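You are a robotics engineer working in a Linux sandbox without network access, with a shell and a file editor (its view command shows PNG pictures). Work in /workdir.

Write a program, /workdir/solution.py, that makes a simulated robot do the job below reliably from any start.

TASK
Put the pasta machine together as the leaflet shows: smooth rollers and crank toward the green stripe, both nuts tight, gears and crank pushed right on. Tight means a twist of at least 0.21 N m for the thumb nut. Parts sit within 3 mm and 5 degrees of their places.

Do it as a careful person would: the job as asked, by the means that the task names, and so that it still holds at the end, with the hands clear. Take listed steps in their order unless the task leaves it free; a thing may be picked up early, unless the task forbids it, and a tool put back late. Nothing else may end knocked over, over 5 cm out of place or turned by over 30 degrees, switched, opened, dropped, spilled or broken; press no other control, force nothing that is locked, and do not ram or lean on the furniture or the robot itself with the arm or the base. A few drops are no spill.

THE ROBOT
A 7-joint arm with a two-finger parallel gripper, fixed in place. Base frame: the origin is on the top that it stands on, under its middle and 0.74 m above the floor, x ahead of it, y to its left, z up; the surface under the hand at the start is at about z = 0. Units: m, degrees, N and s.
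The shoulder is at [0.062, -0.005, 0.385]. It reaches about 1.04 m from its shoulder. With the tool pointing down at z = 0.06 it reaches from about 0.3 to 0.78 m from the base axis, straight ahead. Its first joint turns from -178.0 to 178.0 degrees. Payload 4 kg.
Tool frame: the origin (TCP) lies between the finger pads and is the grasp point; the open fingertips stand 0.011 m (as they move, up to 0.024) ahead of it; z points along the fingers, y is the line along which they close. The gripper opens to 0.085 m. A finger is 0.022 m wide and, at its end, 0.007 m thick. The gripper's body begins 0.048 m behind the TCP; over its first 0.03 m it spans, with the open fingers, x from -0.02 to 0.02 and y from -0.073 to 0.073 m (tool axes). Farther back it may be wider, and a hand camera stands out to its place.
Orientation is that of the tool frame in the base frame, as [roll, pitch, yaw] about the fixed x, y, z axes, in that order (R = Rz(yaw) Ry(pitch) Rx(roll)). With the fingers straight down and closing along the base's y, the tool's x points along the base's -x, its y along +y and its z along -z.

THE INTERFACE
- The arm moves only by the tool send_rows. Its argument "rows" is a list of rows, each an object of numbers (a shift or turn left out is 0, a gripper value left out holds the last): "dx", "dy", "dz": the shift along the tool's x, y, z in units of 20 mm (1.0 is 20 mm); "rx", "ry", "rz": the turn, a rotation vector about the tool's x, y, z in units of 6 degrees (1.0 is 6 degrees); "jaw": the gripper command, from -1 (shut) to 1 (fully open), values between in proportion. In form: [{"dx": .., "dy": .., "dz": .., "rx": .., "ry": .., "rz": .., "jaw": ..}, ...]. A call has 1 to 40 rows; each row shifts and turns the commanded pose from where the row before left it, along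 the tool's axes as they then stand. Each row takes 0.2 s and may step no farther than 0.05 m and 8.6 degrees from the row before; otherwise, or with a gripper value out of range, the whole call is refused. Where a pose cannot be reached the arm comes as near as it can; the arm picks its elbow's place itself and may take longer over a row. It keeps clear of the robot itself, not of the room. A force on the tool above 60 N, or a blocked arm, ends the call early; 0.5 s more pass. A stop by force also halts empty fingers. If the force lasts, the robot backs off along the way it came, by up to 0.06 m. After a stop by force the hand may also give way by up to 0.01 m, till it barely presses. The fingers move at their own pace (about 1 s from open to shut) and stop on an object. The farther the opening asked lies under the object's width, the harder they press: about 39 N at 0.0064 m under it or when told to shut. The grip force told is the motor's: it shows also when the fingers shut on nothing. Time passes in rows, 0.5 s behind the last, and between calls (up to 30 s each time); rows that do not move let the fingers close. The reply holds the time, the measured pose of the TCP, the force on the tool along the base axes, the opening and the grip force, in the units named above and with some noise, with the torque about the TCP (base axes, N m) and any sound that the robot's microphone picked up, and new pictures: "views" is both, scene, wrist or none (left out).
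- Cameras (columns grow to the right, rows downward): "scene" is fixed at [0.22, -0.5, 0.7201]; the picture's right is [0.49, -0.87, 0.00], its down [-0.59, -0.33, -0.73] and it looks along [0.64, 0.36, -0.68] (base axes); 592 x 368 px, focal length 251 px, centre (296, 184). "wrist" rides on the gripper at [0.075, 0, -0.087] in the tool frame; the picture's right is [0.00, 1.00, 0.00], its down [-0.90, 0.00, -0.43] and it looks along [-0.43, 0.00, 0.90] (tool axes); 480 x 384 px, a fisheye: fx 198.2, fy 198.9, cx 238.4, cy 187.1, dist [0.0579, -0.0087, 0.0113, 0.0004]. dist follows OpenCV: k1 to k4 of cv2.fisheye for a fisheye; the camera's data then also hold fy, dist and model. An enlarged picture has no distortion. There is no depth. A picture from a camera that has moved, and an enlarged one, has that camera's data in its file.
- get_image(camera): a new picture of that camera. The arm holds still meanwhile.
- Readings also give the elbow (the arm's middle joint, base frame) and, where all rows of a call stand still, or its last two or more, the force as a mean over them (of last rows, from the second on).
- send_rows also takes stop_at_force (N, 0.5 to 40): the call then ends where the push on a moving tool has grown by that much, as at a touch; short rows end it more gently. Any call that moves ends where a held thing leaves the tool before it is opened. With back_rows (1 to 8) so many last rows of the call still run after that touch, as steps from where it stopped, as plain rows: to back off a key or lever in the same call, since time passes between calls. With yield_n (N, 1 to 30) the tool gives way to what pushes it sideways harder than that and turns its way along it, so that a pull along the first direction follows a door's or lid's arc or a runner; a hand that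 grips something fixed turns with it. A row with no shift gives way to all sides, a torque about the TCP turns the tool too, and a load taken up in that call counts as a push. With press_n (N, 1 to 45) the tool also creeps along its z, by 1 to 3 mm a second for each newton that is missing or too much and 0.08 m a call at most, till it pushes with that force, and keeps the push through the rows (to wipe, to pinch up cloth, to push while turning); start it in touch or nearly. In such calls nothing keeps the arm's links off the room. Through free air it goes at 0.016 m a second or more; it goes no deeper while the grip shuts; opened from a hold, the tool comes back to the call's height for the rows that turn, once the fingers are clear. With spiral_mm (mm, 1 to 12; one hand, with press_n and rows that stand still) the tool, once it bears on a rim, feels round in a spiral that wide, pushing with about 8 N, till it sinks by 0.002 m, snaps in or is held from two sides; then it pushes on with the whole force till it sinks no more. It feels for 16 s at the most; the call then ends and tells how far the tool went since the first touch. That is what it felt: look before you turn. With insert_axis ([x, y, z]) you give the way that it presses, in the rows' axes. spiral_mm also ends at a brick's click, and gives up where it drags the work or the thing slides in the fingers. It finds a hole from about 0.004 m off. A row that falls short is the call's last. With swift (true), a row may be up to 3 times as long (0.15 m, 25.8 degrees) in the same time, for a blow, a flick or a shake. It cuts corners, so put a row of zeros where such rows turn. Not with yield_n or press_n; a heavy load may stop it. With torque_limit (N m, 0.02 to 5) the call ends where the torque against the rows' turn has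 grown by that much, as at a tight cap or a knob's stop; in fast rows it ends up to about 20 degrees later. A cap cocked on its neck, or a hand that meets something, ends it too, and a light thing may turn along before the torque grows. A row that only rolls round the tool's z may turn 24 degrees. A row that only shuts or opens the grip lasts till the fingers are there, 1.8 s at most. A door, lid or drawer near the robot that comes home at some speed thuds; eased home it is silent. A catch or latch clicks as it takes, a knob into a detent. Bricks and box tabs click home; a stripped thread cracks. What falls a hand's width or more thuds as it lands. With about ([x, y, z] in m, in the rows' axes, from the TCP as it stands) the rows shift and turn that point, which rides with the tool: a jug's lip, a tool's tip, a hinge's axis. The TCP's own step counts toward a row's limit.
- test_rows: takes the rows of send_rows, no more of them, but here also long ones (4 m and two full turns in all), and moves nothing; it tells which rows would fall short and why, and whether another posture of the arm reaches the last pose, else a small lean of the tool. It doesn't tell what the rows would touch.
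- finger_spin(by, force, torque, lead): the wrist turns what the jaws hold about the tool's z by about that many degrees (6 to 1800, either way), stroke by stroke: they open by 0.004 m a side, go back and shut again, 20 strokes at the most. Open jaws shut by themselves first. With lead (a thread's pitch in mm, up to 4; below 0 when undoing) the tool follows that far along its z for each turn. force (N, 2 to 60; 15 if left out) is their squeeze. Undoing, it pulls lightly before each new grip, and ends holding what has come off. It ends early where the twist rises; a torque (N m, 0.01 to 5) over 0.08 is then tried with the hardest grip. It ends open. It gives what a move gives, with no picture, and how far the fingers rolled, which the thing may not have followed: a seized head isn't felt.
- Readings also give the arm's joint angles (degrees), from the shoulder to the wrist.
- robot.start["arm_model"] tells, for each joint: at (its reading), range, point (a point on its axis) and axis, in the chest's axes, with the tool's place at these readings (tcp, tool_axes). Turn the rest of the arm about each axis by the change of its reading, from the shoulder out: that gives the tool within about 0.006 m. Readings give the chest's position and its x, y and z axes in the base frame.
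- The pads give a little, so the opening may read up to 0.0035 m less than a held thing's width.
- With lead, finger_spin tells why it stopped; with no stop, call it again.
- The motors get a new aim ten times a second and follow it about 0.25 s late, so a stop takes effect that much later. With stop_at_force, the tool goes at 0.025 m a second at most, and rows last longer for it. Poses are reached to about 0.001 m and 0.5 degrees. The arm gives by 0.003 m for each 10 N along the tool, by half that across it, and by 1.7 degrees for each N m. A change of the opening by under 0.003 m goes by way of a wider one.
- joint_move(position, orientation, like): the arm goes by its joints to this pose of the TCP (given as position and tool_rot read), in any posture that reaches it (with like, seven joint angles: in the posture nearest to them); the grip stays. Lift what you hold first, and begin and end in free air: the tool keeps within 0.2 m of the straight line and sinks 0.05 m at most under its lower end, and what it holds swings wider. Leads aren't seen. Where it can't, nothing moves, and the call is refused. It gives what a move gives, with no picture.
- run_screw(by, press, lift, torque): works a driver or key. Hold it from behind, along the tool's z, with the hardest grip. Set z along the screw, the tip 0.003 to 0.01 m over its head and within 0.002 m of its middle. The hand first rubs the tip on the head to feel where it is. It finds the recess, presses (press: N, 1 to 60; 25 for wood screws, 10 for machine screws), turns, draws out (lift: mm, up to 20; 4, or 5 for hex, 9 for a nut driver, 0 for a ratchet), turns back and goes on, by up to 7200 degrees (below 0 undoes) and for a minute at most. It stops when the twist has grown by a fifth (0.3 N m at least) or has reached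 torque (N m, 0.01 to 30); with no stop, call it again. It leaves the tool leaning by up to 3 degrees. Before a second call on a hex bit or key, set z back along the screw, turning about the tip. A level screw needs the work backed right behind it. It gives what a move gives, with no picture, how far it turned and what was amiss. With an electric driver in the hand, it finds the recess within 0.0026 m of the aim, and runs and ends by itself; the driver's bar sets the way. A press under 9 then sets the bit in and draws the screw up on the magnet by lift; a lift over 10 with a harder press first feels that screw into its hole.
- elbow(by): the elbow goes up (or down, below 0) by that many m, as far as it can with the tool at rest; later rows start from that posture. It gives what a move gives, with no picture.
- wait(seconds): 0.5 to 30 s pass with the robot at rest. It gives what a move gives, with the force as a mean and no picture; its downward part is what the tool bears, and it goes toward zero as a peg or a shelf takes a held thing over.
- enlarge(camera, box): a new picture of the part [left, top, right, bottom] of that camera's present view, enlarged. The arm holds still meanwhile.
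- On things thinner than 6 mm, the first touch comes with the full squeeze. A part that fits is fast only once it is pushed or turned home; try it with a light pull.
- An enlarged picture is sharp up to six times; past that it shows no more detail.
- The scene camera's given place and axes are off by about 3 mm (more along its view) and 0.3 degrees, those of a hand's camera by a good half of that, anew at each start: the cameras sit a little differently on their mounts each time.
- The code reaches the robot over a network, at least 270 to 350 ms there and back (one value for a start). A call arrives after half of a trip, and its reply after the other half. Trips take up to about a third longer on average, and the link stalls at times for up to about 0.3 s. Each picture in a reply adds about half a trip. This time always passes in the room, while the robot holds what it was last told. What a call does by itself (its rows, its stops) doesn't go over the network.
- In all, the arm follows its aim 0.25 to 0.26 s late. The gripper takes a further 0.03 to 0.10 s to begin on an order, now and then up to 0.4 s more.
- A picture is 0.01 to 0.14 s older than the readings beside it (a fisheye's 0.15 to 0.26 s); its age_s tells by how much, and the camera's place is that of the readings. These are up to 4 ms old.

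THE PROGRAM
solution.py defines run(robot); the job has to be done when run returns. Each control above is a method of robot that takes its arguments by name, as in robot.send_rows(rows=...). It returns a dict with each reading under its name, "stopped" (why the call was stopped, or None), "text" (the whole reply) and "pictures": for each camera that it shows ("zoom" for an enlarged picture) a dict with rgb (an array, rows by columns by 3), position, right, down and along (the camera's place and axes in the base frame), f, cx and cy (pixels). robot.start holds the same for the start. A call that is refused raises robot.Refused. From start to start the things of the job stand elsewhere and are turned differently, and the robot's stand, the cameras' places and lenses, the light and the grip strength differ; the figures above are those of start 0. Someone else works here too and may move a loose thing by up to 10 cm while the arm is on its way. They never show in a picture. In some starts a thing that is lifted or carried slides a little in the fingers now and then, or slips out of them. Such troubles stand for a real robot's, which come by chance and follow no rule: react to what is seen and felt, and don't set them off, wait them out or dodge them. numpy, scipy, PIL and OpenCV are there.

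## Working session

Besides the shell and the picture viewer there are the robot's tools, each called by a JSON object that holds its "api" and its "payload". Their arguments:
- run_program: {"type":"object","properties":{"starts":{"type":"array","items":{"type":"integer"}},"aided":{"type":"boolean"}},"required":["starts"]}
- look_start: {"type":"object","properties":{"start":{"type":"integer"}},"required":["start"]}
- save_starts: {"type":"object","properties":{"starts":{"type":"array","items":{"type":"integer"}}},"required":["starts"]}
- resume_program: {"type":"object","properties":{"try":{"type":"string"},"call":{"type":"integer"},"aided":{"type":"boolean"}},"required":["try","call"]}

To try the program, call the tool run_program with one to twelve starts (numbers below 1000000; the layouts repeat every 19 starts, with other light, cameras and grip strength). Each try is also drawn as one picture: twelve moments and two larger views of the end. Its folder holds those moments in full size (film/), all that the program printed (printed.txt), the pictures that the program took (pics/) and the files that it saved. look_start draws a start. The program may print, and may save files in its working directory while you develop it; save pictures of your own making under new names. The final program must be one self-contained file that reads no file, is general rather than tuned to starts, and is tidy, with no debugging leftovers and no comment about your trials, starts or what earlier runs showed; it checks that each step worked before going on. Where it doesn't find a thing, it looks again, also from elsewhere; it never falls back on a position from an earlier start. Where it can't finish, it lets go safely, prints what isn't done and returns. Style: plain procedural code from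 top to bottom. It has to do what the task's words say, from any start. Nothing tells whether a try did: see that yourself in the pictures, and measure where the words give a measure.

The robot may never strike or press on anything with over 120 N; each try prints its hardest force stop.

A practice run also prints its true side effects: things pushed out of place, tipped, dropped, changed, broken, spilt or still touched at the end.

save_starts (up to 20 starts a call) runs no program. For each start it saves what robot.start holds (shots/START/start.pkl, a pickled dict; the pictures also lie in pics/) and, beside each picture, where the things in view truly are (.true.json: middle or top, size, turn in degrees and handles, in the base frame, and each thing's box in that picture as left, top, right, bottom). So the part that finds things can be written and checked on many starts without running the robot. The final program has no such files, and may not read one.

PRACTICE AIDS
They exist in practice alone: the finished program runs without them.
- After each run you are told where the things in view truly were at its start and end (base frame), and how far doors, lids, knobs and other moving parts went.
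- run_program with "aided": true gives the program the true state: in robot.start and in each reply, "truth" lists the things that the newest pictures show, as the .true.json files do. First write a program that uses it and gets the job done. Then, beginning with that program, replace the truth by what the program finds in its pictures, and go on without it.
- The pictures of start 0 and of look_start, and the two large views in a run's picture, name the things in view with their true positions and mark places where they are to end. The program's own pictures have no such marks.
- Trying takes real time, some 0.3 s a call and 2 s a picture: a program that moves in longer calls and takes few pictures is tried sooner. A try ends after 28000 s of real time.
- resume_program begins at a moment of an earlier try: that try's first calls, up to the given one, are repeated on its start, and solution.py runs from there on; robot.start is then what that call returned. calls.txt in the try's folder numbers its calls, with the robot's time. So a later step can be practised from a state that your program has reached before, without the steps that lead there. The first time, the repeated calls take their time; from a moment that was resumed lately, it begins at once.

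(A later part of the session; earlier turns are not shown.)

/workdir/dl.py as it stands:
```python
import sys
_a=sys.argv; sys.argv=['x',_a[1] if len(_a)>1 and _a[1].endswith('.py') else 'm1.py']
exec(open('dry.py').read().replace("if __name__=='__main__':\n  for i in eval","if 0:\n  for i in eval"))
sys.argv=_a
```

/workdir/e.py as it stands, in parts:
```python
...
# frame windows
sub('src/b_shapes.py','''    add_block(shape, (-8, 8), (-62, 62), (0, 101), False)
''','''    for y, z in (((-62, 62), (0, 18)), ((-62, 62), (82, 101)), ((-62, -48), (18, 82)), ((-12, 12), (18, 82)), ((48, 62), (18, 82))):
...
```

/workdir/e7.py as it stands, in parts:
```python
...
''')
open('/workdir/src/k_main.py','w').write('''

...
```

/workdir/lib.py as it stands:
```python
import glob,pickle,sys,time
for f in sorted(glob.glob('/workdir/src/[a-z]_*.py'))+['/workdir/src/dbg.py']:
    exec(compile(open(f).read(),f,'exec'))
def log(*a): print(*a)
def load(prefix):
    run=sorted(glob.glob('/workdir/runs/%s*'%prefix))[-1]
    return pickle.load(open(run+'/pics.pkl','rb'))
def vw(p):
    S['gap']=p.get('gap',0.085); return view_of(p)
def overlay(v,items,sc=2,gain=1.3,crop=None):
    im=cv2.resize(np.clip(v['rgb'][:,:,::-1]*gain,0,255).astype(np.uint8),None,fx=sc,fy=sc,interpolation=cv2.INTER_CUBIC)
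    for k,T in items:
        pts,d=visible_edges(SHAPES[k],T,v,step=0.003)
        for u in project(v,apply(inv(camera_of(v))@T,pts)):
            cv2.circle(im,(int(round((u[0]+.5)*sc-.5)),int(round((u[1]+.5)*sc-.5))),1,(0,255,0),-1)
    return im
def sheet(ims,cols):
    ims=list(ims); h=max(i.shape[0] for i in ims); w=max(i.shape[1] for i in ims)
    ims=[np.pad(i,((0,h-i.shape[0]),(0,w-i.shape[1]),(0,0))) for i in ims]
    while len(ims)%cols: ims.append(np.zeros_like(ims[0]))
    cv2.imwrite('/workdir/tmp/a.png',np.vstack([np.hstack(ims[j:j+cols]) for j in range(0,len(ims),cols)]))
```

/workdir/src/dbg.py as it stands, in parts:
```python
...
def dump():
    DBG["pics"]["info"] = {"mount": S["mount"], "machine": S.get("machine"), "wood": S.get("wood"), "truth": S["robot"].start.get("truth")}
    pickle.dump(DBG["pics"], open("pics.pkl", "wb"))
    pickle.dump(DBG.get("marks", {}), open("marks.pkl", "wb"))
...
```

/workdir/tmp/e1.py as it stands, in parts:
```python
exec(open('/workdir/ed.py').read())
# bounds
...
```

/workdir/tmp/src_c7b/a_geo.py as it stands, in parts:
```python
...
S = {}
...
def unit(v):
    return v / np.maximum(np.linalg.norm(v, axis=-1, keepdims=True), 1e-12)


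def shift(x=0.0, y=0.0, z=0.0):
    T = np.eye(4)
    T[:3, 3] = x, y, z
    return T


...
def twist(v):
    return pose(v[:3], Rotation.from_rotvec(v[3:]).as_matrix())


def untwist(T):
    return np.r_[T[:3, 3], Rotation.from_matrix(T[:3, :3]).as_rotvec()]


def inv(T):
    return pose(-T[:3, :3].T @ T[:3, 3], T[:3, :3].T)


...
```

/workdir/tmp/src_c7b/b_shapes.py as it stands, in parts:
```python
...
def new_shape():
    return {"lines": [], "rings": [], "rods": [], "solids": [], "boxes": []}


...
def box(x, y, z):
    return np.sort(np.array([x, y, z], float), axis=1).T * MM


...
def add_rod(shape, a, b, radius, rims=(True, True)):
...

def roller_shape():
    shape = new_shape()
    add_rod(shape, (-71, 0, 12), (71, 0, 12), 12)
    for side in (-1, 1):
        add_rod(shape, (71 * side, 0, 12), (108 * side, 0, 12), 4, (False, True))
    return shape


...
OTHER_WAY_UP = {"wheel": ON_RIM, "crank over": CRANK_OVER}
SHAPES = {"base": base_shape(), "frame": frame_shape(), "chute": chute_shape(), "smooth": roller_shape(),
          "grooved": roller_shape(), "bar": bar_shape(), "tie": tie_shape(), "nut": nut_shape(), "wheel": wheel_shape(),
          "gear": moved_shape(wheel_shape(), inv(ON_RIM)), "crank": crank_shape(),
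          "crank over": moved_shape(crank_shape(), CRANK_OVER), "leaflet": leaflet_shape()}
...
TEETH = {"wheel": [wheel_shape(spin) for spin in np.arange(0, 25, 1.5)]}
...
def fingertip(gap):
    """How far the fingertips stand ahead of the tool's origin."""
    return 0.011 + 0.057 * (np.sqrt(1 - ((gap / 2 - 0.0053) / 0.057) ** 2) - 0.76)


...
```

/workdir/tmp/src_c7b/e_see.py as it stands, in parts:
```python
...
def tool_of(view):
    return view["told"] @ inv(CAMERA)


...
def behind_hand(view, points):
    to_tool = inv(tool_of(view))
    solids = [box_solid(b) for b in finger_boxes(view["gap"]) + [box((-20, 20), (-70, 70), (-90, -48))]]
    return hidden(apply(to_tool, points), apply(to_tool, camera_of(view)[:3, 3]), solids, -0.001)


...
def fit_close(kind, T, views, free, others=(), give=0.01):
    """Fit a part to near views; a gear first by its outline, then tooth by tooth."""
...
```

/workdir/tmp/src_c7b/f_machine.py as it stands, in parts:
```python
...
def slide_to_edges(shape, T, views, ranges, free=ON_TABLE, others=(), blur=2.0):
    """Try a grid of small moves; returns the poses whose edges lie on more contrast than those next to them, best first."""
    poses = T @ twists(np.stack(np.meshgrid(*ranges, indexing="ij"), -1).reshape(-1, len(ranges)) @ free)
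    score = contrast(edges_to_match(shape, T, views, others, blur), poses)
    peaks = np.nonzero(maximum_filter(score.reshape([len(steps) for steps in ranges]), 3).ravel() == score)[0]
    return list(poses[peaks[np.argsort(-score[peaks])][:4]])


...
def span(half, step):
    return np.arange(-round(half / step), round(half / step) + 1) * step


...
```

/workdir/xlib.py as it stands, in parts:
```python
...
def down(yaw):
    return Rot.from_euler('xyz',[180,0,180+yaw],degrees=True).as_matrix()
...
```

```bash
cd /workdir; cat ed.py; cat > ed.py <<'EOF'
def _p(f): return '/workdir/'+f if f.endswith('.py') else '/workdir/src/'+f+'.py'
def sub(f,a,b):
    s=open(_p(f)).read(); assert s.count(a)==1,(f,a[:80],s.count(a)); open(_p(f),'w').write(s.replace(a,b))
def cut(f,a,b,new):
    s=open(_p(f)).read(); assert s.count(a)==1,(f,a,s.count(a)); i=s.index(a); j=s.index(b,i+1) if b else len(s); open(_p(f),'w').write(s[:i]+new+s[j:])
EOF
python3 tmp/e1.py; grep -n "tidy_elbow\|on_table(" src/*.py dl.py dry.py | head -20; cat dry.py
```

```text
def sub(f,a,b):
    f='/workdir/'+f; s=open(f).read(); assert s.count(a)==1,(f,a,s.count(a)); open(f,'w').write(s.replace(a,b))
def cut(f,a,b,new):
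    f='/workdir/'+f; s=open(f).read(); i=s.index(a); j=s.index(b,i) if b else len(s); open(f,'w').write(s[:i]+new+s[j:])
src/g_survey.py:133:def on_table(layers, size, cell):
src/g_survey.py:142:    spots, on_top = on_table(layers, best.shape, cell)
src/g_zstray.py:238:    spots, on_top = on_table(layers, tint.shape, CELL)
src/g_zstray.py:240:    tint = gaussian_filter(tint * on_top * (room_on_table(spots, obstacles()) > 0.012), 4)
src/h_plan.py:254:def room_on_table(points, world):
src/h_plan.py:272:    room = room_on_table(apply(S["table"], np.dstack([x, y, 0 * x])), world).astype(np.float32)
src/i_hand.py:161:        if room_on_table(np.array(eaves), world).min() < 0.004 or not all(can_pick("chute", T, grips, world) for T in ends):
# dry run of the planner: no physics, no pictures.  python3 dry.py MAINS layouts [seed]
exec(open('tdet.py').read().split("if __name__")[0])
for f in sys.argv[1].split(','): exec(compile(open(f).read(),f,'exec'))
LAY=pickle.load(open('tmp/layouts.pkl','rb'))
KNOWN=[(470.5,-95.5,135),(540.7,-95.5,135),(540.7,95.5,45),(470.5,95.5,45),(540.5,166.5,45),(450,115,180),(450,315,180),(505.5,-60.3,135)]
OUT=[]
VERB='-v' in sys.argv
def log(*a):
    s=' '.join(str(x) for x in a)
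    if VERB: print(s)
    elif s.startswith(('stage','TROUBLE','stand None')): OUT.append(s)
def trace(r): pass
def snap(*a,**k): pass
class Fake:
    class Refused(Exception): pass
    def __init__(s): s.T=flat(0.36,0.25,0,0.33)@DOWN; s.gap=0.085; s.t=0; s.calls=0
    def reply(s,stopped=None):
        q=joints_for(s.T,40); s.calls+=1; s.t+=0.9
        if q is None: OUT.append('unreachable'); q=np.zeros(7)
        return {'position':s.T[:3,3].copy(),'tool_rot':Rotation.from_matrix(s.T[:3,:3]).as_euler('xyz',degrees=True),'finger_gap':s.gap,'contact_force':[0,0,0],'wrist_torque':[0,0,0],'joint angles':q,'stopped':stopped,'text':''}
    def send_rows(s,rows,**o):
        for r in rows:
            d=np.array([r.get(k,0) for k in('dx','dy','dz')])*0.02
            s.T=s.T@twist(np.r_[d,np.radians(6)*np.array([r.get(k,0) for k in('rx','ry','rz')])])
            s.t+=max(0.2,np.linalg.norm(d)/0.025 if 'stop_at_force' in o else 0)
            if 'jaw' in r:
                s.gap=(r['jaw']+1)*0.0425; s.t+=0.6
                if r['jaw']==-1: s.gap=s.last-OPEN
                s.last=s.gap
        return s.reply()
    def elbow(s,by): return s.reply()
    def finger_spin(s,**k): s.gap=0.042; return s.reply('the twist at the wrist rose to the torque asked for')
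def photograph(*a,**k): S['robot'].t+=1; return {}
def refine(part,*a,**k): S['aim']=part; return 0.9
def fit_close(kind,T,*a): S["aim"]={"kind":kind}; return T,0.9
def seen_in_place(part): return True
def locate_machine(): pass
def recover(mishap): raise RuntimeError(str(mishap))
def find_again(*a): raise Trouble('find_again')
_push=push_home
def push_home(*a): _push(*a); return True
_spin=tighten
def tighten(*a): S['robot'].z=a[1][2,3]; return _spin(*a)
def check_grip(): S['robot'].t+=1; return False
def look_again(part):
    return look_at_table(middle_of(part)*[1,1,0],0.19,0.38)
def survey(*a): OUT.append('SURVEY')
def layout(i,seed=0):
    M,P=LAY[i]; M=min((flat(x*MM,y*MM,a) for x,y,a in KNOWN),key=lambda K:apart(K,M)[0]+apart(K,M)[1]/100)
    S.clear(); S.update(held=None,mount=np.zeros(6),machine=M,table=M,robot=Fake())
    S['parts']=[{'kind':'base','pose':M,'fitted':True},{'kind':'leaflet','pose':M@shift(y=0.2),'fitted':False}]+[{'kind':k,'pose':T,'fitted':False} for k,T in P]
    rng=np.random.default_rng(seed*100+i)
    def free(kind,T,skip=None,gap=0.02):
        m=apply(inv(M),corners_of(SHAPES[kind],T))
        return m[:,1].min()>-0.25 and clearance(footprint(kind,T),joined([placed(np.eye(4),STAND)]+[footprint(p['kind'],p['pose']) for p in S['parts'] if p is not skip]))>gap
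    for k in range(300):
        if (k or not seed) and clearance(footprint('leaflet',S['parts'][1]['pose']),joined([footprint(p['kind'],p['pose']) for p in S['parts'][2:]]))>0.005: break
        S['parts'][1]['pose']=M@shift(rng.uniform(-0.12,0.1),rng.uniform(0.15,0.24))@turn(Z,rng.uniform(-8,8))
    while True:
        T=M@shift(rng.uniform(-0.25,0.25),rng.uniform(-0.22,0.1))
        if free('nut',T): break
    S['parts'].append({'kind':'nut','pose':T,'fitted':False})
    if seed:
        for p in [S['parts'][j] for j in rng.permutation(np.arange(2,len(S['parts'])))[:5]]:
            for k in range(50):
                a=rng.uniform(0,6.28); r=rng.uniform(0.03,0.1); T=shift(r*np.cos(a),r*np.sin(a))@p['pose']@turn(Z,rng.uniform(-15,15))
                if free(p['kind'],T,p,0.015): p['pose']=T; break
    for p in S['parts']: p['astray']=False
    note(S['robot'].reply())
if __name__=='__main__':
  for i in eval(sys.argv[2]):
    layout(i,int(sys.argv[3]) if len(sys.argv)>3 and sys.argv[3].isdigit() else 0); OUT.clear(); t=time.time(); res=[]
    for name,step in STEPS[1:-1]:
        n=len(OUT); t1=time.time()
        try: step()
        except (Trouble,RuntimeError) as e: OUT.append('TROUBLE %s'%e); S['held']=None
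        if len(OUT)>n: res.append(name+': '+'; '.join(dict.fromkeys(o if VERB else (o[:6]+o.split()[1]+(' None' if o.endswith('None') else '') if o.startswith('stage') else o) for o in OUT[n:])))
        if time.time()-t1>8: res.append('%s slow %.0f'%(name,time.time()-t1))
    print(i,'cpu %.0f sim %.0f calls %d'%(time.time()-t,S['robot'].t,S['robot'].calls),' | '.join(res),flush=True)
```

```bash
cd /workdir; cat > tmp/g1.py <<'EOF'
exec(open('lib.py').read())
import collections
def one(p):
    view=vw(p); kind=p['held']; T=p['tool']@p['grip']; S['gap']=p['gap']
    held=min((q for q in p['parts'] if q['kind']==kind and not q['fitted']),key=lambda q:0)
    others=[q for q in p['parts'] if q['fitted']]
    deepest = {"frame": 0.026, "chute": 0.016}.get(kind, 0.006)
    pads = inv(T) @ tool_of(view) @ shift(z=fingertip(S["gap"]) - 0.006)
    closing=pads[:3,1]; aside=unit(np.cross(T[2,:3],closing)); down=np.cross(aside,closing)
    assert down@T[2,:3]<0
    free=np.array([np.r_[down,0,0,0],np.r_[np.cross(pads[:3,3],closing),closing],np.r_[aside,0,0,0]])
    def val(U):
        d=untwist(inv(pads)@inv(T)@U@pads); m=pads[:3,:3]@d[:3]; return np.array([m@down*1000,np.degrees(d[4]),m@aside*1000])
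    a,sa=fit_close(kind,T,[view],free[:2],others,0.0003)
    ranges=np.arange(-0.003,deepest,0.001),span(0.24,0.02)
    starts=[T]+([] if kind in TEETH else slide_to_edges(SHAPES[kind],T,[view],ranges,free[:2],others,2.5))
    b,sb=max((fit_close(kind,s,[view],free[:2],others,0.002) for s in starts),key=lambda r:r[1])
    best=b if sb>sa+0.1 else a
    c,sc=fit_close(kind,best,[view],free,others,0.002)
    return kind,np.degrees(np.arccos(-tool_of(view)[2,2])),val(a),sa,val(b),sb,val(c),sc
R=[]
for run in sorted(glob.glob('runs/019*')+glob.glob('runs/023*'))[int(sys.argv[1])::2]:
    P=pickle.load(open(run+'/pics.pkl','rb')); S['mount']=P['info']['mount']
    for n,p in P.items():
        if '_held' in n: R.append((run[-2:]+':'+n[:3],)+one(p))
pickle.dump(R,open('tmp/g%s.pkl'%sys.argv[1],'wb'))
EOF
export OMP_NUM_THREADS=1; time (python3 tmp/g1.py 0 & python3 tmp/g1.py 1; wait)
cat > tmp/g2.py <<'EOF'
import pickle,numpy as np
R=sorted(pickle.load(open('tmp/g0.pkl','rb'))+pickle.load(open('tmp/g1.pkl','rb')),key=lambda r:(r[1],r[0]))
f=lambda v:'%5.1f %5.1f %4.1f'%tuple(v)
for k in sorted({r[1] for r in R}):
    Q=[r for r in R if r[1]==k]; A=np.array([r[3] for r in Q])
    print(k,len(Q),'local med',np.median(A,0).round(1),'mad',np.median(np.abs(A-np.median(A,0)),0).round(2),'share',np.percentile([r[4] for r in Q],[0,10,50]).round(2))
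    for r in Q:
        if abs(r[3][0])>2 or abs(r[3][1])>1.5 or r[6]>r[4]+0.08 or r[8]>max(r[4],r[6])+0.1: print('   ',r[0],'t%2.0f'%r[2],f(r[3]),'%.2f |'%r[4],f(r[5]),'%.2f |'%r[6],f(r[7]),'%.2f'%r[8])
EOF
python3 tmp/g2.py
```

```text
bar 39 local med [ 0.1 -0.  -0. ] mad [0.13 0.03 0.  ] share [0.08 0.26 0.61]
    19:066 t20   0.1  -0.0 -0.0 0.30 |   4.7  -4.4  0.0 0.36 |  -2.3   1.5  1.9 0.49
    22:156 t 0  -0.1   0.1 -0.0 0.68 |  -0.4  -5.0  0.0 0.77 |   1.0  -0.1 -0.8 0.79
    22:160 t 1  -0.1   0.0 -0.0 0.32 |  -0.7 -11.6  0.2 0.50 |  -0.7 -12.0  0.3 0.50
    22:161 t 7   0.1  -0.0 -0.0 0.20 |   1.8   0.8 -0.0 0.32 |   0.5  -0.7  0.6 0.50
    23:057 t20  -0.0  -0.0  0.0 0.48 |  -1.2  -5.8  0.2 0.77 |  -1.6  -5.9  0.1 0.76
    23:061 t10   0.3  -0.1 -0.0 0.74 |   0.4  -2.4  0.0 0.75 |   2.3  -1.9 -0.9 0.92
    24:053 t 1  -0.1  -0.0 -0.0 0.15 |  -1.5 -15.7 -0.3 0.31 |  -1.8 -15.5 -0.4 0.31
    24:057 t 0  -0.2   0.1  0.0 0.20 |  -2.1 -13.7  0.1 0.49 |  -2.3 -13.5  0.1 0.46
    25:056 t20   0.1  -0.0 -0.0 0.08 |   3.1  18.0 -0.1 0.25 |   3.2  19.3  0.0 0.26
    26:080 t19   0.2  -0.0  0.0 0.84 |   0.2  -0.0  0.0 0.84 |   0.8  -0.2 -0.9 0.97
    26:088 t 0   0.2  -0.2 -0.0 0.53 |   0.6  -4.4 -0.1 0.69 |   0.9  -7.4 -0.7 0.70
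    26:093 t 0  -0.0   0.0  0.0 0.75 |  -0.0   0.0  0.0 0.75 |   1.0  -0.3 -0.8 0.87
    27:079 t10   0.3  -0.1 -0.0 0.76 |   2.2  -0.6 -0.0 0.89 |   2.1  -0.9  0.1 0.88
    27:083 t11   0.0   0.4 -0.0 0.35 |   9.5  -8.0 -0.7 0.55 |  10.8  -8.6 -1.9 0.57
    27:086 t 1   0.7   0.1  0.0 0.74 |  -0.5   1.3 -0.0 0.72 |   2.2  -0.6 -0.9 0.90
    28:057 t11   0.6  -0.1 -0.0 0.61 |   1.5  -0.3 -0.0 0.76 |   1.8  -0.6 -0.2 0.77
    28:061 t10  -0.0  -0.2 -0.0 0.29 |  -0.3  -8.9  0.1 0.38 |  -2.6   1.5  1.2 0.48
    30:079 t10  -0.1   0.2 -0.0 0.63 |   0.8  -0.7  0.0 0.71 |  -1.3   0.8  1.1 0.66
    30:083 t 1   0.1  -0.0 -0.0 0.53 |   0.1  -2.4 -0.0 0.66 |   0.7  -1.6 -0.2 0.56
    33:073 t10   0.1  -0.0 -0.0 0.72 |  -0.1   0.1  0.0 0.74 |   1.0  -0.3 -0.9 0.85
    35:056 t10  -0.1  -0.0 -0.0 0.58 |   2.9   2.2  0.0 0.59 |   2.1  -1.5  0.7 0.77
    35:057 t10   0.4  -0.0 -0.0 0.71 |   3.7   0.1  0.0 0.76 |   2.0   0.2  1.6 0.91
    35:058 t10   0.2   0.0 -0.0 0.78 |   1.9   0.5  0.0 0.79 |   1.2  -0.1  0.6 0.91
chute 36 local med [-0.1  0.2 -0. ] mad [0.29 0.35 0.  ] share [0.28 0.35 0.54]
    19:041 t10  -0.1  -0.5  0.0 0.54 |   2.3  -0.8 -0.0 0.69 |   2.2  -1.1  0.2 0.70
    21:036 t10   0.6   0.4  0.0 0.46 |   2.5  -0.2  0.0 0.57 |   2.5  -0.4  0.1 0.55
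    21:037 t10   1.3   0.8  0.0 0.43 |   2.7   0.4 -0.0 0.52 |   2.6   0.3  0.0 0.51
    21:038 t10   0.9   0.5  0.0 0.30 |   3.5  -0.3  0.0 0.57 |   3.6  -0.3 -0.0 0.56
    22:034 t11  -0.8   0.5 -0.0 0.54 |  -1.7   2.1 -0.1 0.83 |  -1.6   2.3 -0.2 0.84
    22:036 t11   0.2   0.3 -0.0 0.52 |  -5.2   2.2 -0.1 0.68 |  -5.0   2.6 -0.4 0.69
    22:038 t11  -0.0   1.2 -0.0 0.38 |  -5.4  -3.9  0.1 0.49 |  -4.6  -0.7 -1.6 0.74
    22:071 t10  -0.4   0.1 -0.0 0.35 |  -0.9   3.8 -0.1 0.74 |  -1.3   3.3  0.4 0.74
    22:072 t11  -0.1  -0.5 -0.0 0.38 |   0.6   4.3  0.2 0.52 |   0.6   3.7  0.8 0.50
    22:073 t10   0.8  -0.0  0.0 0.35 |   2.1   2.5  0.0 0.57 |   1.9   1.2  1.3 0.79
    22:074 t11  -0.3  -0.1 -0.0 0.37 |  -2.0  -2.2 -0.1 0.46 |  -1.4   0.1 -1.0 0.56
    22:075 t14  -0.5   1.2 -0.0 0.71 |  -2.6   1.3 -0.0 0.80 |  -2.6   0.2  0.9 0.89
    22:076 t12  -0.3   1.1 -0.0 0.54 |  -4.1   1.3 -0.0 0.83 |  -4.5   0.3  0.9 0.83
    22:117 t10   0.4   0.6  0.0 0.28 |   3.7   2.2  0.0 0.60 |   4.2   3.1 -0.3 0.58
    25:033 t20  -0.1   0.6 -0.0 0.58 |  -1.9   0.9 -0.0 0.62 |  -2.2   0.0  0.6 0.79
    27:033 t10   0.3  -0.1 -0.0 0.75 |   0.8  -0.1  0.0 0.78 |   0.7  -1.4  1.0 0.88
    28:033 t10  -0.7  -0.2  0.0 0.60 |  -2.3  -0.3  0.0 0.75 |  -2.5  -0.7  0.3 0.80
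    30:033 t29  -0.0  -0.5  0.0 0.40 |   0.9   0.7  0.0 0.35 |  -1.6  -0.1  1.5 0.57
    30:036 t10   0.9   0.3  0.0 0.41 |   3.7   2.3  0.0 0.64 |   3.9   2.4 -0.1 0.64
    35:033 t20  -0.1   0.8 -0.0 0.72 |   0.7   1.1 -0.0 0.83 |   2.1  -0.3  1.1 0.81
    36:033 t30  -1.2   0.2 -0.0 0.37 |  -1.7  -0.5  0.0 0.38 |  -0.8   0.1 -0.7 0.51
    36:036 t10   0.6   0.9 -0.0 0.33 |   3.2   0.8  0.0 0.59 |   3.5   1.0 -0.2 0.62
    37:036 t10   0.2   0.6 -0.0 0.64 |   0.3   1.4 -0.0 0.72 |  -0.1   0.5  0.8 0.75
crank 13 local med [-0.1 -0.1 -0. ] mad [0.27 0.14 0.  ] share [0.3  0.34 0.47]
    24:105 t 0   0.2  -0.2 -0.0 0.47 |  -2.6  -2.5  0.0 0.58 |  -0.5  -0.7 -0.5 0.59
    24:108 t10  -0.3   0.0 -0.0 0.34 |  -1.1  -0.6 -0.0 0.46 |  -1.1  -0.6  0.0 0.45
    25:133 t20  -0.3  -0.1 -0.0 0.34 |  -0.5  -1.8 -0.0 0.52 |  -1.0  -1.4  0.6 0.53
    27:133 t20   0.6   0.0 -0.0 0.35 |   1.5  -1.5 -0.0 0.47 |   2.3  -2.2 -1.0 0.47
    36:187 t20  -0.1   0.1 -0.0 0.47 |  -3.7  -0.3  0.0 0.55 |  -3.2   0.8 -0.3 0.53
    37:121 t10   0.0  -0.0  0.0 0.34 |   1.2  -1.0  0.0 0.40 |   2.5  -0.9  1.0 0.53
frame 38 local med [-0.1  0.1  0. ] mad [0.41 0.18 0.  ] share [0.29 0.37 0.61]
    19:026 t 0   0.5   0.7  0.0 0.74 |   1.1   0.9  0.0 0.78 |  -0.2   0.2  1.0 0.93
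    19:031 t 0   0.5   0.9  0.0 0.75 |   0.7   1.0  0.0 0.74 |  -0.4   0.4  0.9 0.85
    20:031 t 0  -0.1  -0.7 -0.0 0.61 |  -1.2  -0.9  0.0 0.63 |   0.3  -0.1 -1.0 0.79
    22:025 t 0  -0.2  -0.3  0.0 0.73 |  -0.4  -0.3  0.0 0.72 |   0.7  -0.0 -0.6 0.84
    27:029 t 0   0.4   0.6  0.0 0.64 |   1.5   0.6  0.0 0.73 |   0.7   0.2  0.8 0.80
    29:031 t 0   0.6   0.7  0.0 0.44 |  19.3   0.3 -0.0 0.75 |  19.0  -0.2  0.8 0.88
    29:032 t 0  -0.0   0.3  0.0 0.50 |  18.1  -0.4  0.0 0.69 |  17.6  -0.7  0.7 0.76
    29:033 t 0  -0.3  -0.5  0.0 0.41 |  17.5  -1.5  0.0 0.76 |  17.0  -1.7  0.5 0.85
    31:029 t 0   0.4   0.3 -0.0 0.42 |   0.8   0.3  0.0 0.45 |   0.3   0.1  0.4 0.58
    35:029 t 0   0.2   0.5  0.0 0.60 |   6.4   0.5 -0.0 0.84 |   6.2   0.4  0.2 0.89
gear 47 local med [0.2 0.4 0. ] mad [0.65 0.4  0.  ] share [0.37 0.55 0.72]
    22:208 t41  -0.9   0.2 -0.0 0.62 |  -3.8   5.0  0.0 0.71 |  -2.9   4.7  0.3 0.72
    24:076 t40   1.3   1.2  0.0 0.55 |   0.7   4.1 -0.1 0.67 |  -0.8   3.6 -0.6 0.73
    24:091 t40   1.5   0.7  0.0 0.64 |   1.4   3.0 -0.1 0.74 |  -0.6   1.7 -0.6 0.73
    28:080 t40   0.1   0.3  0.0 0.57 |  -2.4   4.1 -0.0 0.67 |  -2.1   4.4 -0.1 0.66
    28:095 t40   1.1   0.6  0.0 0.37 |   3.6   1.5  0.0 0.47 |  -2.8   3.8 -0.8 0.59
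    28:103 t40   0.9   0.6  0.0 0.39 |   3.6   2.3  0.0 0.46 |  -2.6   4.4 -0.8 0.58
    33:113 t40  -0.2  -0.0 -0.0 0.55 |   0.2   3.7  0.4 0.68 |   1.2   4.3  0.9 0.68
    36:165 t40   1.1   1.3  0.0 0.54 |   1.0   4.4 -0.1 0.70 |   0.5   3.5 -0.4 0.73
    36:172 t40   0.6   0.9  0.0 0.59 |   2.1   4.9 -0.1 0.70 |   0.6   4.1 -0.7 0.76
    36:179 t40   1.0   1.3  0.0 0.61 |   1.3   4.3 -0.0 0.73 |   1.0   3.8 -0.2 0.74
grooved 35 local med [ 0.1 -0.1 -0. ] mad [0.08 0.08 0.  ] share [0.36 0.4  0.53]
    19:056 t 0   0.2  -0.2 -0.0 0.60 |   2.7  -2.1  0.0 0.76 |   3.0  -2.1  0.2 0.78
    22:148 t 1   0.0   0.1  0.0 0.48 |   7.3   1.3 -0.0 0.75 |   7.6  -0.3 -0.5 0.78
    22:152 t45   0.0   0.1  0.0 0.43 |   7.1   1.0  0.0 0.59 |   7.9   0.7  1.3 0.80
    23:048 t 0   0.2  -0.1 -0.0 0.61 |   3.6  -0.1 -0.0 0.76 |   3.4  -1.7 -0.5 0.81
    23:052 t45   0.1   0.0 -0.0 0.60 |   6.0   1.0  0.0 0.75 |   5.7   1.4 -0.6 0.80
    23:053 t45   0.1  -0.1 -0.0 0.60 |   0.2  -0.3 -0.0 0.60 |  -2.0  -0.4 -0.8 0.73
    24:045 t30  -0.2  -0.2 -0.0 0.41 |  -3.4  12.3 -0.1 0.50 |  -2.3   0.8  1.1 0.50
    25:048 t 0   0.1   0.0  0.0 0.38 |   3.2  -4.5  0.1 0.49 |   3.9  -2.2  1.2 0.60
    26:075 t 1   0.2  -0.1 -0.0 0.56 |   2.7  -2.5 -0.0 0.68 |   6.0  -4.0 -0.2 0.67
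    26:083 t45   0.2  -0.3 -0.0 0.58 |   1.1  -0.2  0.0 0.60 |   2.4  -0.5  0.6 0.73
    27:071 t 9   0.2  -0.2 -0.0 0.47 |   3.9  -2.4 -0.0 0.76 |   4.7  -2.3  0.1 0.75
    28:048 t 0   0.1  -0.1 -0.0 0.36 |   0.2  -0.2 -0.0 0.34 |  -2.0  -2.1  0.5 0.50
    28:052 t45   0.1  -0.1 -0.0 0.40 |   4.9  -2.3 -0.0 0.60 |   6.3  -2.7  0.1 0.62
    30:071 t20   0.2  -0.1 -0.0 0.38 |   1.1  -2.3 -0.1 0.65 |   2.2  -1.7 -0.0 0.63
    31:052 t19  -0.1   0.0  0.0 0.43 |   4.5 -13.3  0.3 0.61 |   4.3 -13.7  0.8 0.63
    31:071 t45  -0.1   0.0  0.0 0.78 |  -0.3  -1.1  0.0 0.86 |   1.2  -0.8  0.4 0.88
    31:072 t45   0.2  -0.0 -0.0 0.64 |   3.3  -0.1  0.0 0.81 |   4.1   0.1  0.2 0.80
    33:058 t 0   0.2   0.1  0.0 0.60 |   4.3  -1.4 -0.0 0.70 |   1.8  -1.8 -0.8 0.76
    33:063 t44   0.2  -0.2 -0.0 0.67 |   5.7  -0.2  0.0 0.76 |   3.0  -0.3  0.2 0.73
    34:048 t 1   0.2   0.0 -0.0 0.51 |   3.4  -1.2 -0.0 0.56 |   1.9  -1.4 -1.1 0.80
    34:052 t45   0.1  -0.1 -0.0 0.72 |   2.8  -1.2 -0.0 0.82 |   3.6  -0.3 -0.3 0.83
    35:047 t 0   0.0   0.1  0.0 0.41 |   5.9   0.4 -0.1 0.74 |   8.4  -0.4 -0.6 0.79
    35:051 t45   0.1  -0.1  0.0 0.43 |   5.5   1.0  0.0 0.58 |   6.5   1.2  0.3 0.64
    37:051 t30   0.6   0.4  0.0 0.43 |   5.4   1.3  0.0 0.62 |   5.9   1.1 -0.8 0.65
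nut 37 local med [-0.1 -0.   0. ] mad [0.26 0.02 0.  ] share [0.28 0.44 0.67]
    24:065 t10  -0.8   0.0 -0.0 0.45 |  -1.4  -0.6  0.0 0.56 |  -0.9  -1.0 -0.5 0.58
    28:076 t 0   0.4  -0.0  0.0 0.28 |   1.4  -0.2 -0.0 0.46 |   0.4  -0.3  0.6 0.43
smooth 36 local med [ 0.1 -0.  -0. ] mad [0.13 0.09 0.  ] share [0.26 0.37 0.68]
    22:137 t17   0.2  -0.0 -0.0 0.44 |   2.4  -0.6 -0.0 0.57 |   2.3  -0.4 -0.2 0.56
    22:140 t 9  -0.1   0.1  0.0 0.32 |   8.3   1.4  0.0 0.57 |   9.6   2.2 -0.0 0.60
    23:043 t57   0.0   0.0  0.0 0.65 |   5.9   0.8  0.0 0.74 |   1.7  -0.1 -1.3 0.79
    23:044 t57   0.2  -0.0 -0.0 0.77 |   4.4   0.0 -0.0 0.91 |   3.3   0.4 -1.1 0.96
    24:037 t 0  -0.0   0.0  0.0 0.42 |   9.9   3.1  0.2 0.73 |  11.5   3.0  0.0 0.77
    28:040 t22  -0.2   0.1 -0.0 0.33 |  -3.7  -0.4 -0.0 0.48 |  -6.9  -1.3 -0.9 0.49
    30:062 t 0   0.3  -0.3 -0.0 0.60 |   2.0  -1.3 -0.0 0.72 |   3.1  -1.4  0.3 0.67
    31:043 t 1   0.1   0.1  0.0 0.26 |   5.4  -6.5 -0.1 0.66 |   5.6  -4.7 -1.4 0.73
    33:050 t31   0.4   0.0 -0.0 0.37 |   2.1   0.1  0.0 0.54 |   1.6   0.4  0.8 0.56
    35:037 t20  -0.1  -0.1 -0.0 0.67 |  -3.6  -2.2  0.0 0.89 |  -7.0  -3.0 -1.1 0.96
tie 21 local med [0.1 0.  0. ] mad [0.08 0.08 0.  ] share [0.1  0.45 0.78]
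    22:165 t10   0.1  -0.0  0.0 0.48 |  -7.2  -2.4  0.1 0.71 |  -7.6  -2.9  0.6 0.73
    28:037 t 0   0.1  -0.0 -0.0 0.10 |   5.7  -1.6 -0.1 0.39 |   8.3   0.1  2.9 0.45
    30:088 t10  -0.1   0.2 -0.0 0.80 |  -1.4  -0.5  0.0 0.89 |  -1.6  -0.6  0.7 0.95
    31:040 t 0   0.1  -0.1  0.0 0.45 |   4.3   1.5  0.0 0.57 |   6.6   0.1  0.9 0.58
wheel 50 local med [-0.2  0.  -0. ] mad [0.4  0.08 0.  ] share [0.4  0.51 0.69]
real	2m17.917s
user	4m15.623s
sys	0m3.023s
```

```bash
cd /workdir; cat > tmp/g3.py <<'EOF'
exec(open('lib.py').read())
ims=[]
for a in sys.argv[3:]:
    r,n=a.split(':'); run=sorted(glob.glob('runs/019_start'+r)+glob.glob('runs/023_start'+r))[-1]
    P=pickle.load(open(run+'/pics.pkl','rb')); S['mount']=P['info']['mount']
    p=[v for k,v in P.items() if k.startswith(n)][0]; v=vw(p)
    im=overlay(v,[(p['held'],p['tool']@p['grip'])],float(sys.argv[2])); cv2.putText(im,a,(5,15),0,0.5,(0,255,255),1); ims.append(im)
sheet(ims,int(sys.argv[1]))
EOF
python3 tmp/g3.py 4 0.8 24:053 24:057 25:056 22:160 24:037 31:043 35:047 22:148 28:037 23:052 31:052 22:165
```

```text
(no output)
```

View /workdir/tmp/a.png

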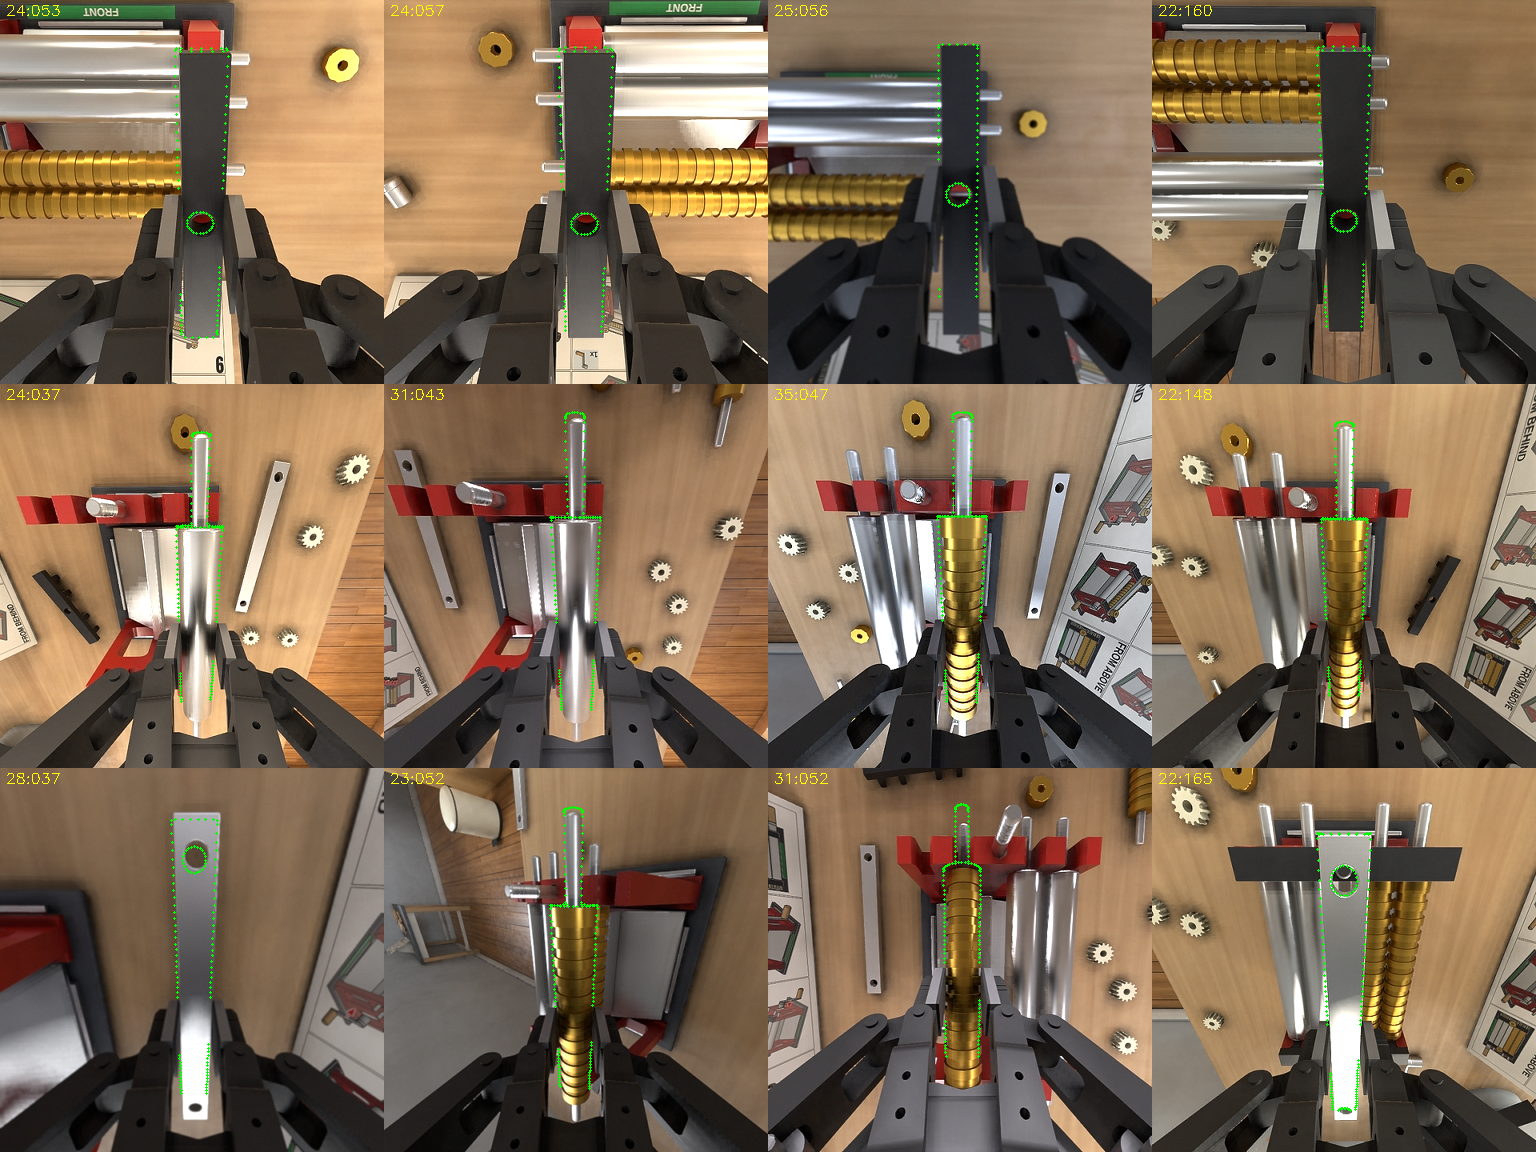

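```bash
cd /workdir; cat > tmp/e2.py <<'EOF'
exec(open('/workdir/ed.py').read())
sub('e_see','[box((-20, 20), (-70, 70), (-90, -48))]','[box((-20, 20), (-70, 70), (-90, -55))]')
sub('b_shapes','''def roller_shape():
    shape = new_shape()
    add_rod(shape, (-71, 0, 12), (71, 0, 12), 12)
''','''def roller_shape(radius):
    shape = new_shape()
    add_rod(shape, (-71, 0, 12), (71, 0, 12), radius)
''')
sub('b_shapes','''"smooth": roller_shape(),
          "grooved": roller_shape(),''','''"smooth": roller_shape(12),
          "grooved": roller_shape(11.6),''')
EOF
python3 tmp/e2.py
python3 - <<'EOF'
s=open('/workdir/tmp/g1.py').read()
s=s.replace("free=np.array([np.r_[down,0,0,0],np.r_[np.cross(pads[:3,3],closing),closing],np.r_[aside,0,0,0]])","""free=np.array([np.r_[down,0,0,0],np.r_[np.cross(pads[:3,3],closing),closing],np.r_[closing,0,0,0],np.r_[np.cross(pads[:3,3],down),down],np.r_[aside,0,0,0]])""")
s=s.replace("fit_close(kind,T,[view],free[:2]","fit_close(kind,T,[view],free[:4]").replace("fit_close(kind,s,[view],free[:2]","fit_close(kind,s,[view],free[:4]")
s=s.replace("slide_to_edges(SHAPES[kind],T,","slide_to_edges(SHAPES[kind],T@twist(untwist(inv(T)@a)*0),")
open('/workdir/tmp/g1.py','w').write(s)
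EOF
export OMP_NUM_THREADS=1; time (python3 tmp/g1.py 0 & python3 tmp/g1.py 1; wait); python3 tmp/g2.py | grep -v "t4[01] "
```

```text
bar 39 local med [ 0.2 -0.   0. ] mad [0.18 0.1  0.  ] share [0.37 0.66 0.79]
    22:161 t 7   0.2   0.1  0.0 0.37 |   2.3   5.6 -0.1 0.78 |   1.9   5.8  0.1 0.81
    23:057 t20  -0.3  -0.2  0.0 0.72 |   1.7  -3.2 -0.1 0.87 |   1.8  -1.3 -0.7 0.93
    23:061 t10   0.4   0.2  0.0 0.79 |   1.2  -0.2  0.0 0.83 |   2.7  -0.8 -0.9 0.93
    24:053 t 1  -0.2  -0.1 -0.0 0.78 |  -1.2   0.9 -0.0 0.78 |   0.9  -0.5 -0.8 0.90
    24:057 t 0  -0.4   0.4 -0.0 0.77 |  -1.0   1.0 -0.0 0.89 |  -0.2   0.4 -0.3 0.84
    25:056 t20   0.2  -0.0 -0.0 0.76 |  -0.1  -1.8 -0.2 0.86 |   1.2   0.8 -0.4 0.79
    26:093 t 0   0.0  -0.0  0.0 0.79 |  -1.1  -7.1  0.0 0.82 |   1.1  -0.4 -0.9 0.95
    27:079 t10   0.6   0.2  0.0 0.77 |   2.4  -0.9 -0.0 0.90 |   2.5  -1.0  0.0 0.90
    27:083 t11   0.8   0.2  0.0 0.49 |   4.0  -2.7  0.1 0.64 |   3.8  -2.6  0.2 0.64
    28:057 t11   0.6  -0.0 -0.0 0.58 |   1.5  -0.3 -0.0 0.74 |   2.1  -0.8 -0.4 0.74
    30:079 t10   0.3  -0.2 -0.0 0.77 |   0.8  -0.6  0.0 0.85 |   0.5  -0.5  0.3 0.88
    30:084 t 6   0.2   0.2 -0.0 0.64 |   1.2   5.1 -0.1 0.85 |   0.1   5.2  0.9 0.85
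    34:056 t 0   0.3   0.1  0.0 0.74 |   1.6  -0.1  0.0 0.90 |   2.1  -0.4 -0.3 0.87
    35:056 t10   0.3   0.1  0.0 0.73 |   3.1  -0.2 -0.0 0.79 |   2.2   0.1  0.6 0.93
    35:057 t10   0.4   0.0 -0.0 0.67 |   3.3   0.4  0.0 0.81 |   2.1   0.1  1.6 0.93
    35:058 t10   0.3   0.1  0.0 0.76 |   1.8  -0.0  0.0 0.81 |   1.2  -0.1  0.6 0.92
    35:059 t10   0.2   0.2  0.0 0.75 |  -0.5   1.7 -0.0 0.79 |  -1.6   2.2  0.6 0.90
    37:059 t10   0.3  -0.1  0.0 0.71 |  -0.4   0.5 -0.0 0.71 |   1.4  -0.7 -0.9 0.85
chute 36 local med [ 0.1  0.2 -0. ] mad [0.3  0.37 0.  ] share [0.28 0.42 0.6 ]
    21:036 t10   0.8   0.3  0.0 0.55 |   3.3  -0.5 -0.0 0.63 |   2.4   0.6 -0.5 0.55
    22:034 t11   0.6   0.4  0.0 0.57 |   1.5   2.0  0.0 0.87 |   1.7   2.5 -0.4 0.86
    22:036 t11   0.0   0.3 -0.0 0.64 |  -4.3   2.1 -0.1 0.82 |  -4.4   2.1 -0.0 0.83
    22:037 t11  -0.3   0.2 -0.0 0.47 |   4.0  -1.4  0.1 0.56 |  -1.4  -0.7  0.3 0.57
    22:038 t11  -0.0   0.9 -0.0 0.28 |  14.0  -4.3  0.1 0.59 |  11.3  -1.4 -1.7 0.62
    22:071 t10   0.3   0.1  0.0 0.47 |   1.6   3.6  0.0 0.85 |   1.6   3.5  0.1 0.84
    22:072 t11  -0.1  -0.3 -0.0 0.45 |   6.8   5.4 -0.4 0.67 |   6.4   5.0 -0.1 0.70
    22:073 t10   0.2   0.7 -0.0 0.41 |   0.7   2.2  0.1 0.64 |   0.5   0.8  1.3 0.82
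    22:074 t11  -0.3  -0.2 -0.0 0.33 |  -7.3   4.9 -0.4 0.53 |  -7.5   4.7 -0.2 0.51
    22:075 t14  -0.7   1.2 -0.0 0.78 |  -1.8   1.3 -0.0 0.78 |  -2.4   0.2  0.8 0.88
    22:076 t12  -0.1   1.1  0.0 0.55 |  20.7   0.8  0.1 0.86 |  23.2   0.2  0.3 0.89
    22:117 t10   0.2   0.7  0.0 0.44 |   5.6   2.5 -0.0 0.73 |   6.1   4.7 -0.8 0.78
    24:033 t10  -0.6   0.1  0.0 0.63 |  -2.0   0.7 -0.0 0.78 |  -2.4   0.5  0.2 0.78
    25:033 t20  -0.1   0.6 -0.0 0.56 |  -2.0   1.0 -0.0 0.63 |  -2.4   0.1  0.6 0.77
    28:033 t10  -0.1  -0.3 -0.0 0.62 |  -2.5  -0.3  0.0 0.75 |  -2.6  -0.7  0.4 0.77
    30:036 t10   1.0   0.2  0.0 0.40 |   3.0   2.5 -0.0 0.73 |   2.8   2.2  0.3 0.73
    36:036 t10   1.3   1.0  0.0 0.57 |   2.4   0.6  0.0 0.70 |   2.4   0.6  0.0 0.70
    37:036 t10   0.2   0.6 -0.0 0.63 |   0.2   1.4 -0.0 0.74 |  -0.1   0.5  0.8 0.75
crank 13 local med [-0.3 -0.1 -0. ] mad [0.31 0.2  0.  ] share [0.35 0.37 0.63]
    25:133 t20  -0.3  -0.1 -0.0 0.35 |  -0.6  -1.6 -0.0 0.54 |  -2.6  -0.1  2.6 0.58
    27:133 t20   0.6   0.0 -0.0 0.49 |   1.5  -1.3 -0.0 0.59 |  -0.3  -0.2  2.4 0.70
    33:137 t20  -0.1  -0.5 -0.0 0.63 |   0.0  -1.0 -0.0 0.72 |  -0.9  -0.5  1.4 0.65
    36:190 t 9  -0.6   0.1 -0.0 0.36 |  -1.3  -0.7 -0.0 0.53 |  -1.5  -0.6  0.3 0.54
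frame 38 local med [-0.   0.1  0. ] mad [0.49 0.16 0.  ] share [0.47 0.54 0.75]
    19:026 t 0   0.1   0.8 -0.0 0.71 |   1.1   0.9  0.0 0.76 |  -0.2   0.2  1.0 0.90
    19:031 t 0  -0.0   0.9 -0.0 0.73 |   0.7   0.9  0.0 0.75 |  -0.5   0.4  0.9 0.89
    20:026 t 1   0.5   0.6 -0.0 0.57 |   1.6   0.6  0.0 0.65 |   0.6   0.1  1.0 0.80
    20:031 t 0   0.1  -0.7 -0.0 0.62 |  -0.7  -0.8  0.0 0.60 |   0.6  -0.1 -1.0 0.84
    23:029 t 0  -0.3  -0.0 -0.0 0.59 |  -1.1  -0.0 -0.0 0.60 |   0.0   0.3 -0.8 0.72
    25:025 t 1  -0.2   0.4  0.0 0.49 |  -0.3   0.5  0.0 0.48 |  -1.5  -0.1  1.2 0.62
    25:029 t 0  -0.8   0.6 -0.0 0.63 |  -1.3   0.6  0.0 0.62 |  -2.2   0.0  1.1 0.74
    29:031 t 0   0.5   0.8  0.0 0.49 |  19.3   0.3 -0.0 0.74 |  18.9  -0.2  0.8 0.88
    29:032 t 0  -0.0   0.4  0.0 0.47 |  17.9  -0.3  0.0 0.75 |  17.6  -0.7  0.7 0.81
    29:033 t 0  -0.3  -0.5  0.0 0.48 |  17.5  -1.4  0.0 0.82 |  17.0  -1.6  0.5 0.87
    35:029 t 0   0.2   0.5  0.0 0.60 |   6.3   0.5 -0.0 0.86 |   6.2   0.4  0.2 0.88
gear 47 local med [0.2 0.4 0. ] mad [0.63 0.43 0.  ] share [0.39 0.6  0.75]
grooved 35 local med [-0.1 -0.1  0. ] mad [0.19 0.13 0.  ] share [0.55 0.57 0.71]
    22:152 t45   0.3   0.1 -0.0 0.66 |   2.3  -0.1 -0.0 0.76 |   3.1  -1.4  1.0 0.94
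    23:052 t45  -0.2  -0.1  0.0 0.76 |  -0.7   0.3  0.0 0.76 |   0.9  -0.6 -0.8 0.87
    23:053 t45   0.1  -0.2 -0.0 0.64 |  -1.6  -1.2 -0.0 0.79 |  -2.1  -0.3 -0.8 0.90
    24:045 t30  -0.6  -0.3  0.0 0.56 |  -1.9   0.4 -0.0 0.82 |  -2.4   0.7  0.9 0.88
    25:048 t 0  -0.2  -0.1  0.0 0.55 |   3.3  -4.1  0.2 0.59 |  -0.0  -1.5  1.3 0.77
    25:052 t45  -0.3  -0.3  0.0 0.63 |  -1.6   0.6 -0.0 0.69 |  -0.0  -1.6  1.6 0.79
    26:075 t 1  -0.1  -0.3  0.0 0.67 |   4.0  -5.3  0.0 0.78 |   3.8  -5.0 -0.2 0.78
    27:071 t 9   0.5   0.0 -0.0 0.62 |   3.2  -1.4 -0.0 0.76 |   3.1  -1.5  0.2 0.73
    28:048 t 0  -0.0  -0.3  0.0 0.63 |   1.7  -3.2  0.2 0.73 |   0.2  -2.0  0.5 0.81
    30:071 t20   0.2  -0.1  0.0 0.57 |   1.6  -2.0  0.0 0.77 |   1.7  -2.2  0.2 0.79
    31:052 t19   0.0   0.1 -0.0 0.61 |  -3.1 -10.1  0.8 0.86 |  -3.6 -10.9  1.4 0.84
    31:053 t28  -0.1  -0.0 -0.0 0.59 |  -5.2   3.8 -0.2 0.70 |  -5.5   6.1 -4.4 0.70
    31:073 t45  -0.1  -0.1 -0.0 0.71 |  -2.2  -1.1  0.0 0.85 |  -2.3  -0.8 -0.2 0.86
    34:048 t 1  -0.1   0.0  0.0 0.62 |   2.7   3.4 -0.1 0.67 |   1.2  -0.6 -1.0 0.83
    35:047 t 0  -0.2  -0.0  0.0 0.73 |   1.6  -1.8 -0.0 0.83 |   1.3  -1.1 -0.6 0.92
    35:052 t45  -0.2   0.1 -0.0 0.65 |  -1.4   0.0  0.0 0.86 |  -1.7  -0.1  0.3 0.87
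    37:051 t30   0.7   0.1  0.0 0.56 |   3.4   0.3 -0.0 0.78 |   3.3   0.4  0.3 0.81
nut 37 local med [-0.1 -0.   0. ] mad [0.33 0.02 0.  ] share [0.67 0.72 0.77]
    24:065 t10  -1.1  -0.0 -0.0 0.70 |  -1.3  -0.7  0.0 0.80 |  -0.7  -1.0 -0.6 0.78
    28:076 t 0   1.0  -0.0 -0.0 0.67 |   1.3  -0.8 -0.0 0.80 |   0.4  -0.7  0.7 0.80
    33:083 t 0   0.7  -0.1 -0.0 0.72 |   0.9  -1.1  0.0 0.82 |   0.1  -0.6  0.7 0.83
    36:154 t 0  -0.9   0.0  0.0 0.74 |  -1.1   0.6  0.0 0.82 |  -0.3  -0.0 -0.7 0.82
smooth 36 local med [0.2 0.  0. ] mad [0.19 0.12 0.  ] share [0.44 0.5  0.76]
    19:051 t47   0.3  -0.2 -0.0 0.85 |   1.2  -0.6 -0.0 0.94 |   0.9  -0.4 -0.3 0.91
    22:137 t17   0.2  -0.0  0.0 0.51 |   2.8  -0.2 -0.0 0.60 |   1.6  -0.4 -0.4 0.60
    22:144 t60   0.3   0.4  0.0 0.47 |   0.4   0.5  0.0 0.49 |   1.2   0.1 -1.3 0.62
    23:044 t57   0.2  -0.0 -0.0 0.79 |   3.7  -0.4  0.0 0.90 |   2.8   0.2 -1.2 0.97
    27:065 t57   0.0   0.1  0.0 0.72 |  -2.7  -1.3  0.0 0.83 |  -2.2  -1.6  0.5 0.83
    27:067 t62  -0.0   0.0  0.0 0.74 |  -1.9   1.3 -0.0 0.82 |  -0.8   1.5  0.7 0.80
    28:040 t22  -0.3   0.1 -0.0 0.53 |  -2.7  -0.1 -0.0 0.63 |  -1.6  -0.2  0.7 0.62
    31:043 t 1   0.3   0.2 -0.0 0.44 |   2.2  -1.5 -0.0 0.60 |   1.6  -0.4 -0.9 0.67
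    31:047 t55   0.5   0.0  0.0 0.85 |   2.5  -0.7  0.0 0.94 |   2.3  -0.5 -0.1 0.94
    33:050 t31   0.6  -0.1 -0.0 0.48 |   2.5   0.2 -0.0 0.71 |   2.3   0.2  0.2 0.70
    36:065 t 9  -0.2  -0.2  0.0 0.49 |   0.3  -2.5  0.0 0.59 |  -0.6  -0.9 -1.3 0.70
    37:043 t 0   0.4  -0.0 -0.0 0.61 |   2.7  -1.4  0.0 0.70 |   1.9  -0.9  0.4 0.69
tie 21 local med [-0.  0.  0.] mad [0.33 0.12 0.  ] share [0.75 0.82 0.94]
    28:037 t 0  -0.5   0.0  0.0 0.85 |  -1.7   0.8  0.0 0.86 |  -1.9   0.2  1.8 0.99
    30:088 t10  -0.5  -0.2  0.0 0.75 |  -1.3  -0.5  0.0 0.93 |  -1.5  -0.6  0.8 0.98
wheel 50 local med [-0.2  0.  -0. ] mad [0.48 0.08 0.  ] share [0.47 0.69 0.84]
    28:083 t 0   0.1   0.0 -0.0 0.54 |   0.3   1.1  0.0 0.76 |  -2.0   0.1  1.9 0.84
    28:098 t 0   0.5   0.2 -0.0 0.47 |   1.7   2.9  0.1 0.51 |  -3.8  -0.1  4.4 0.74
real	2m37.831s
user	4m51.897s
sys	0m2.797s
```

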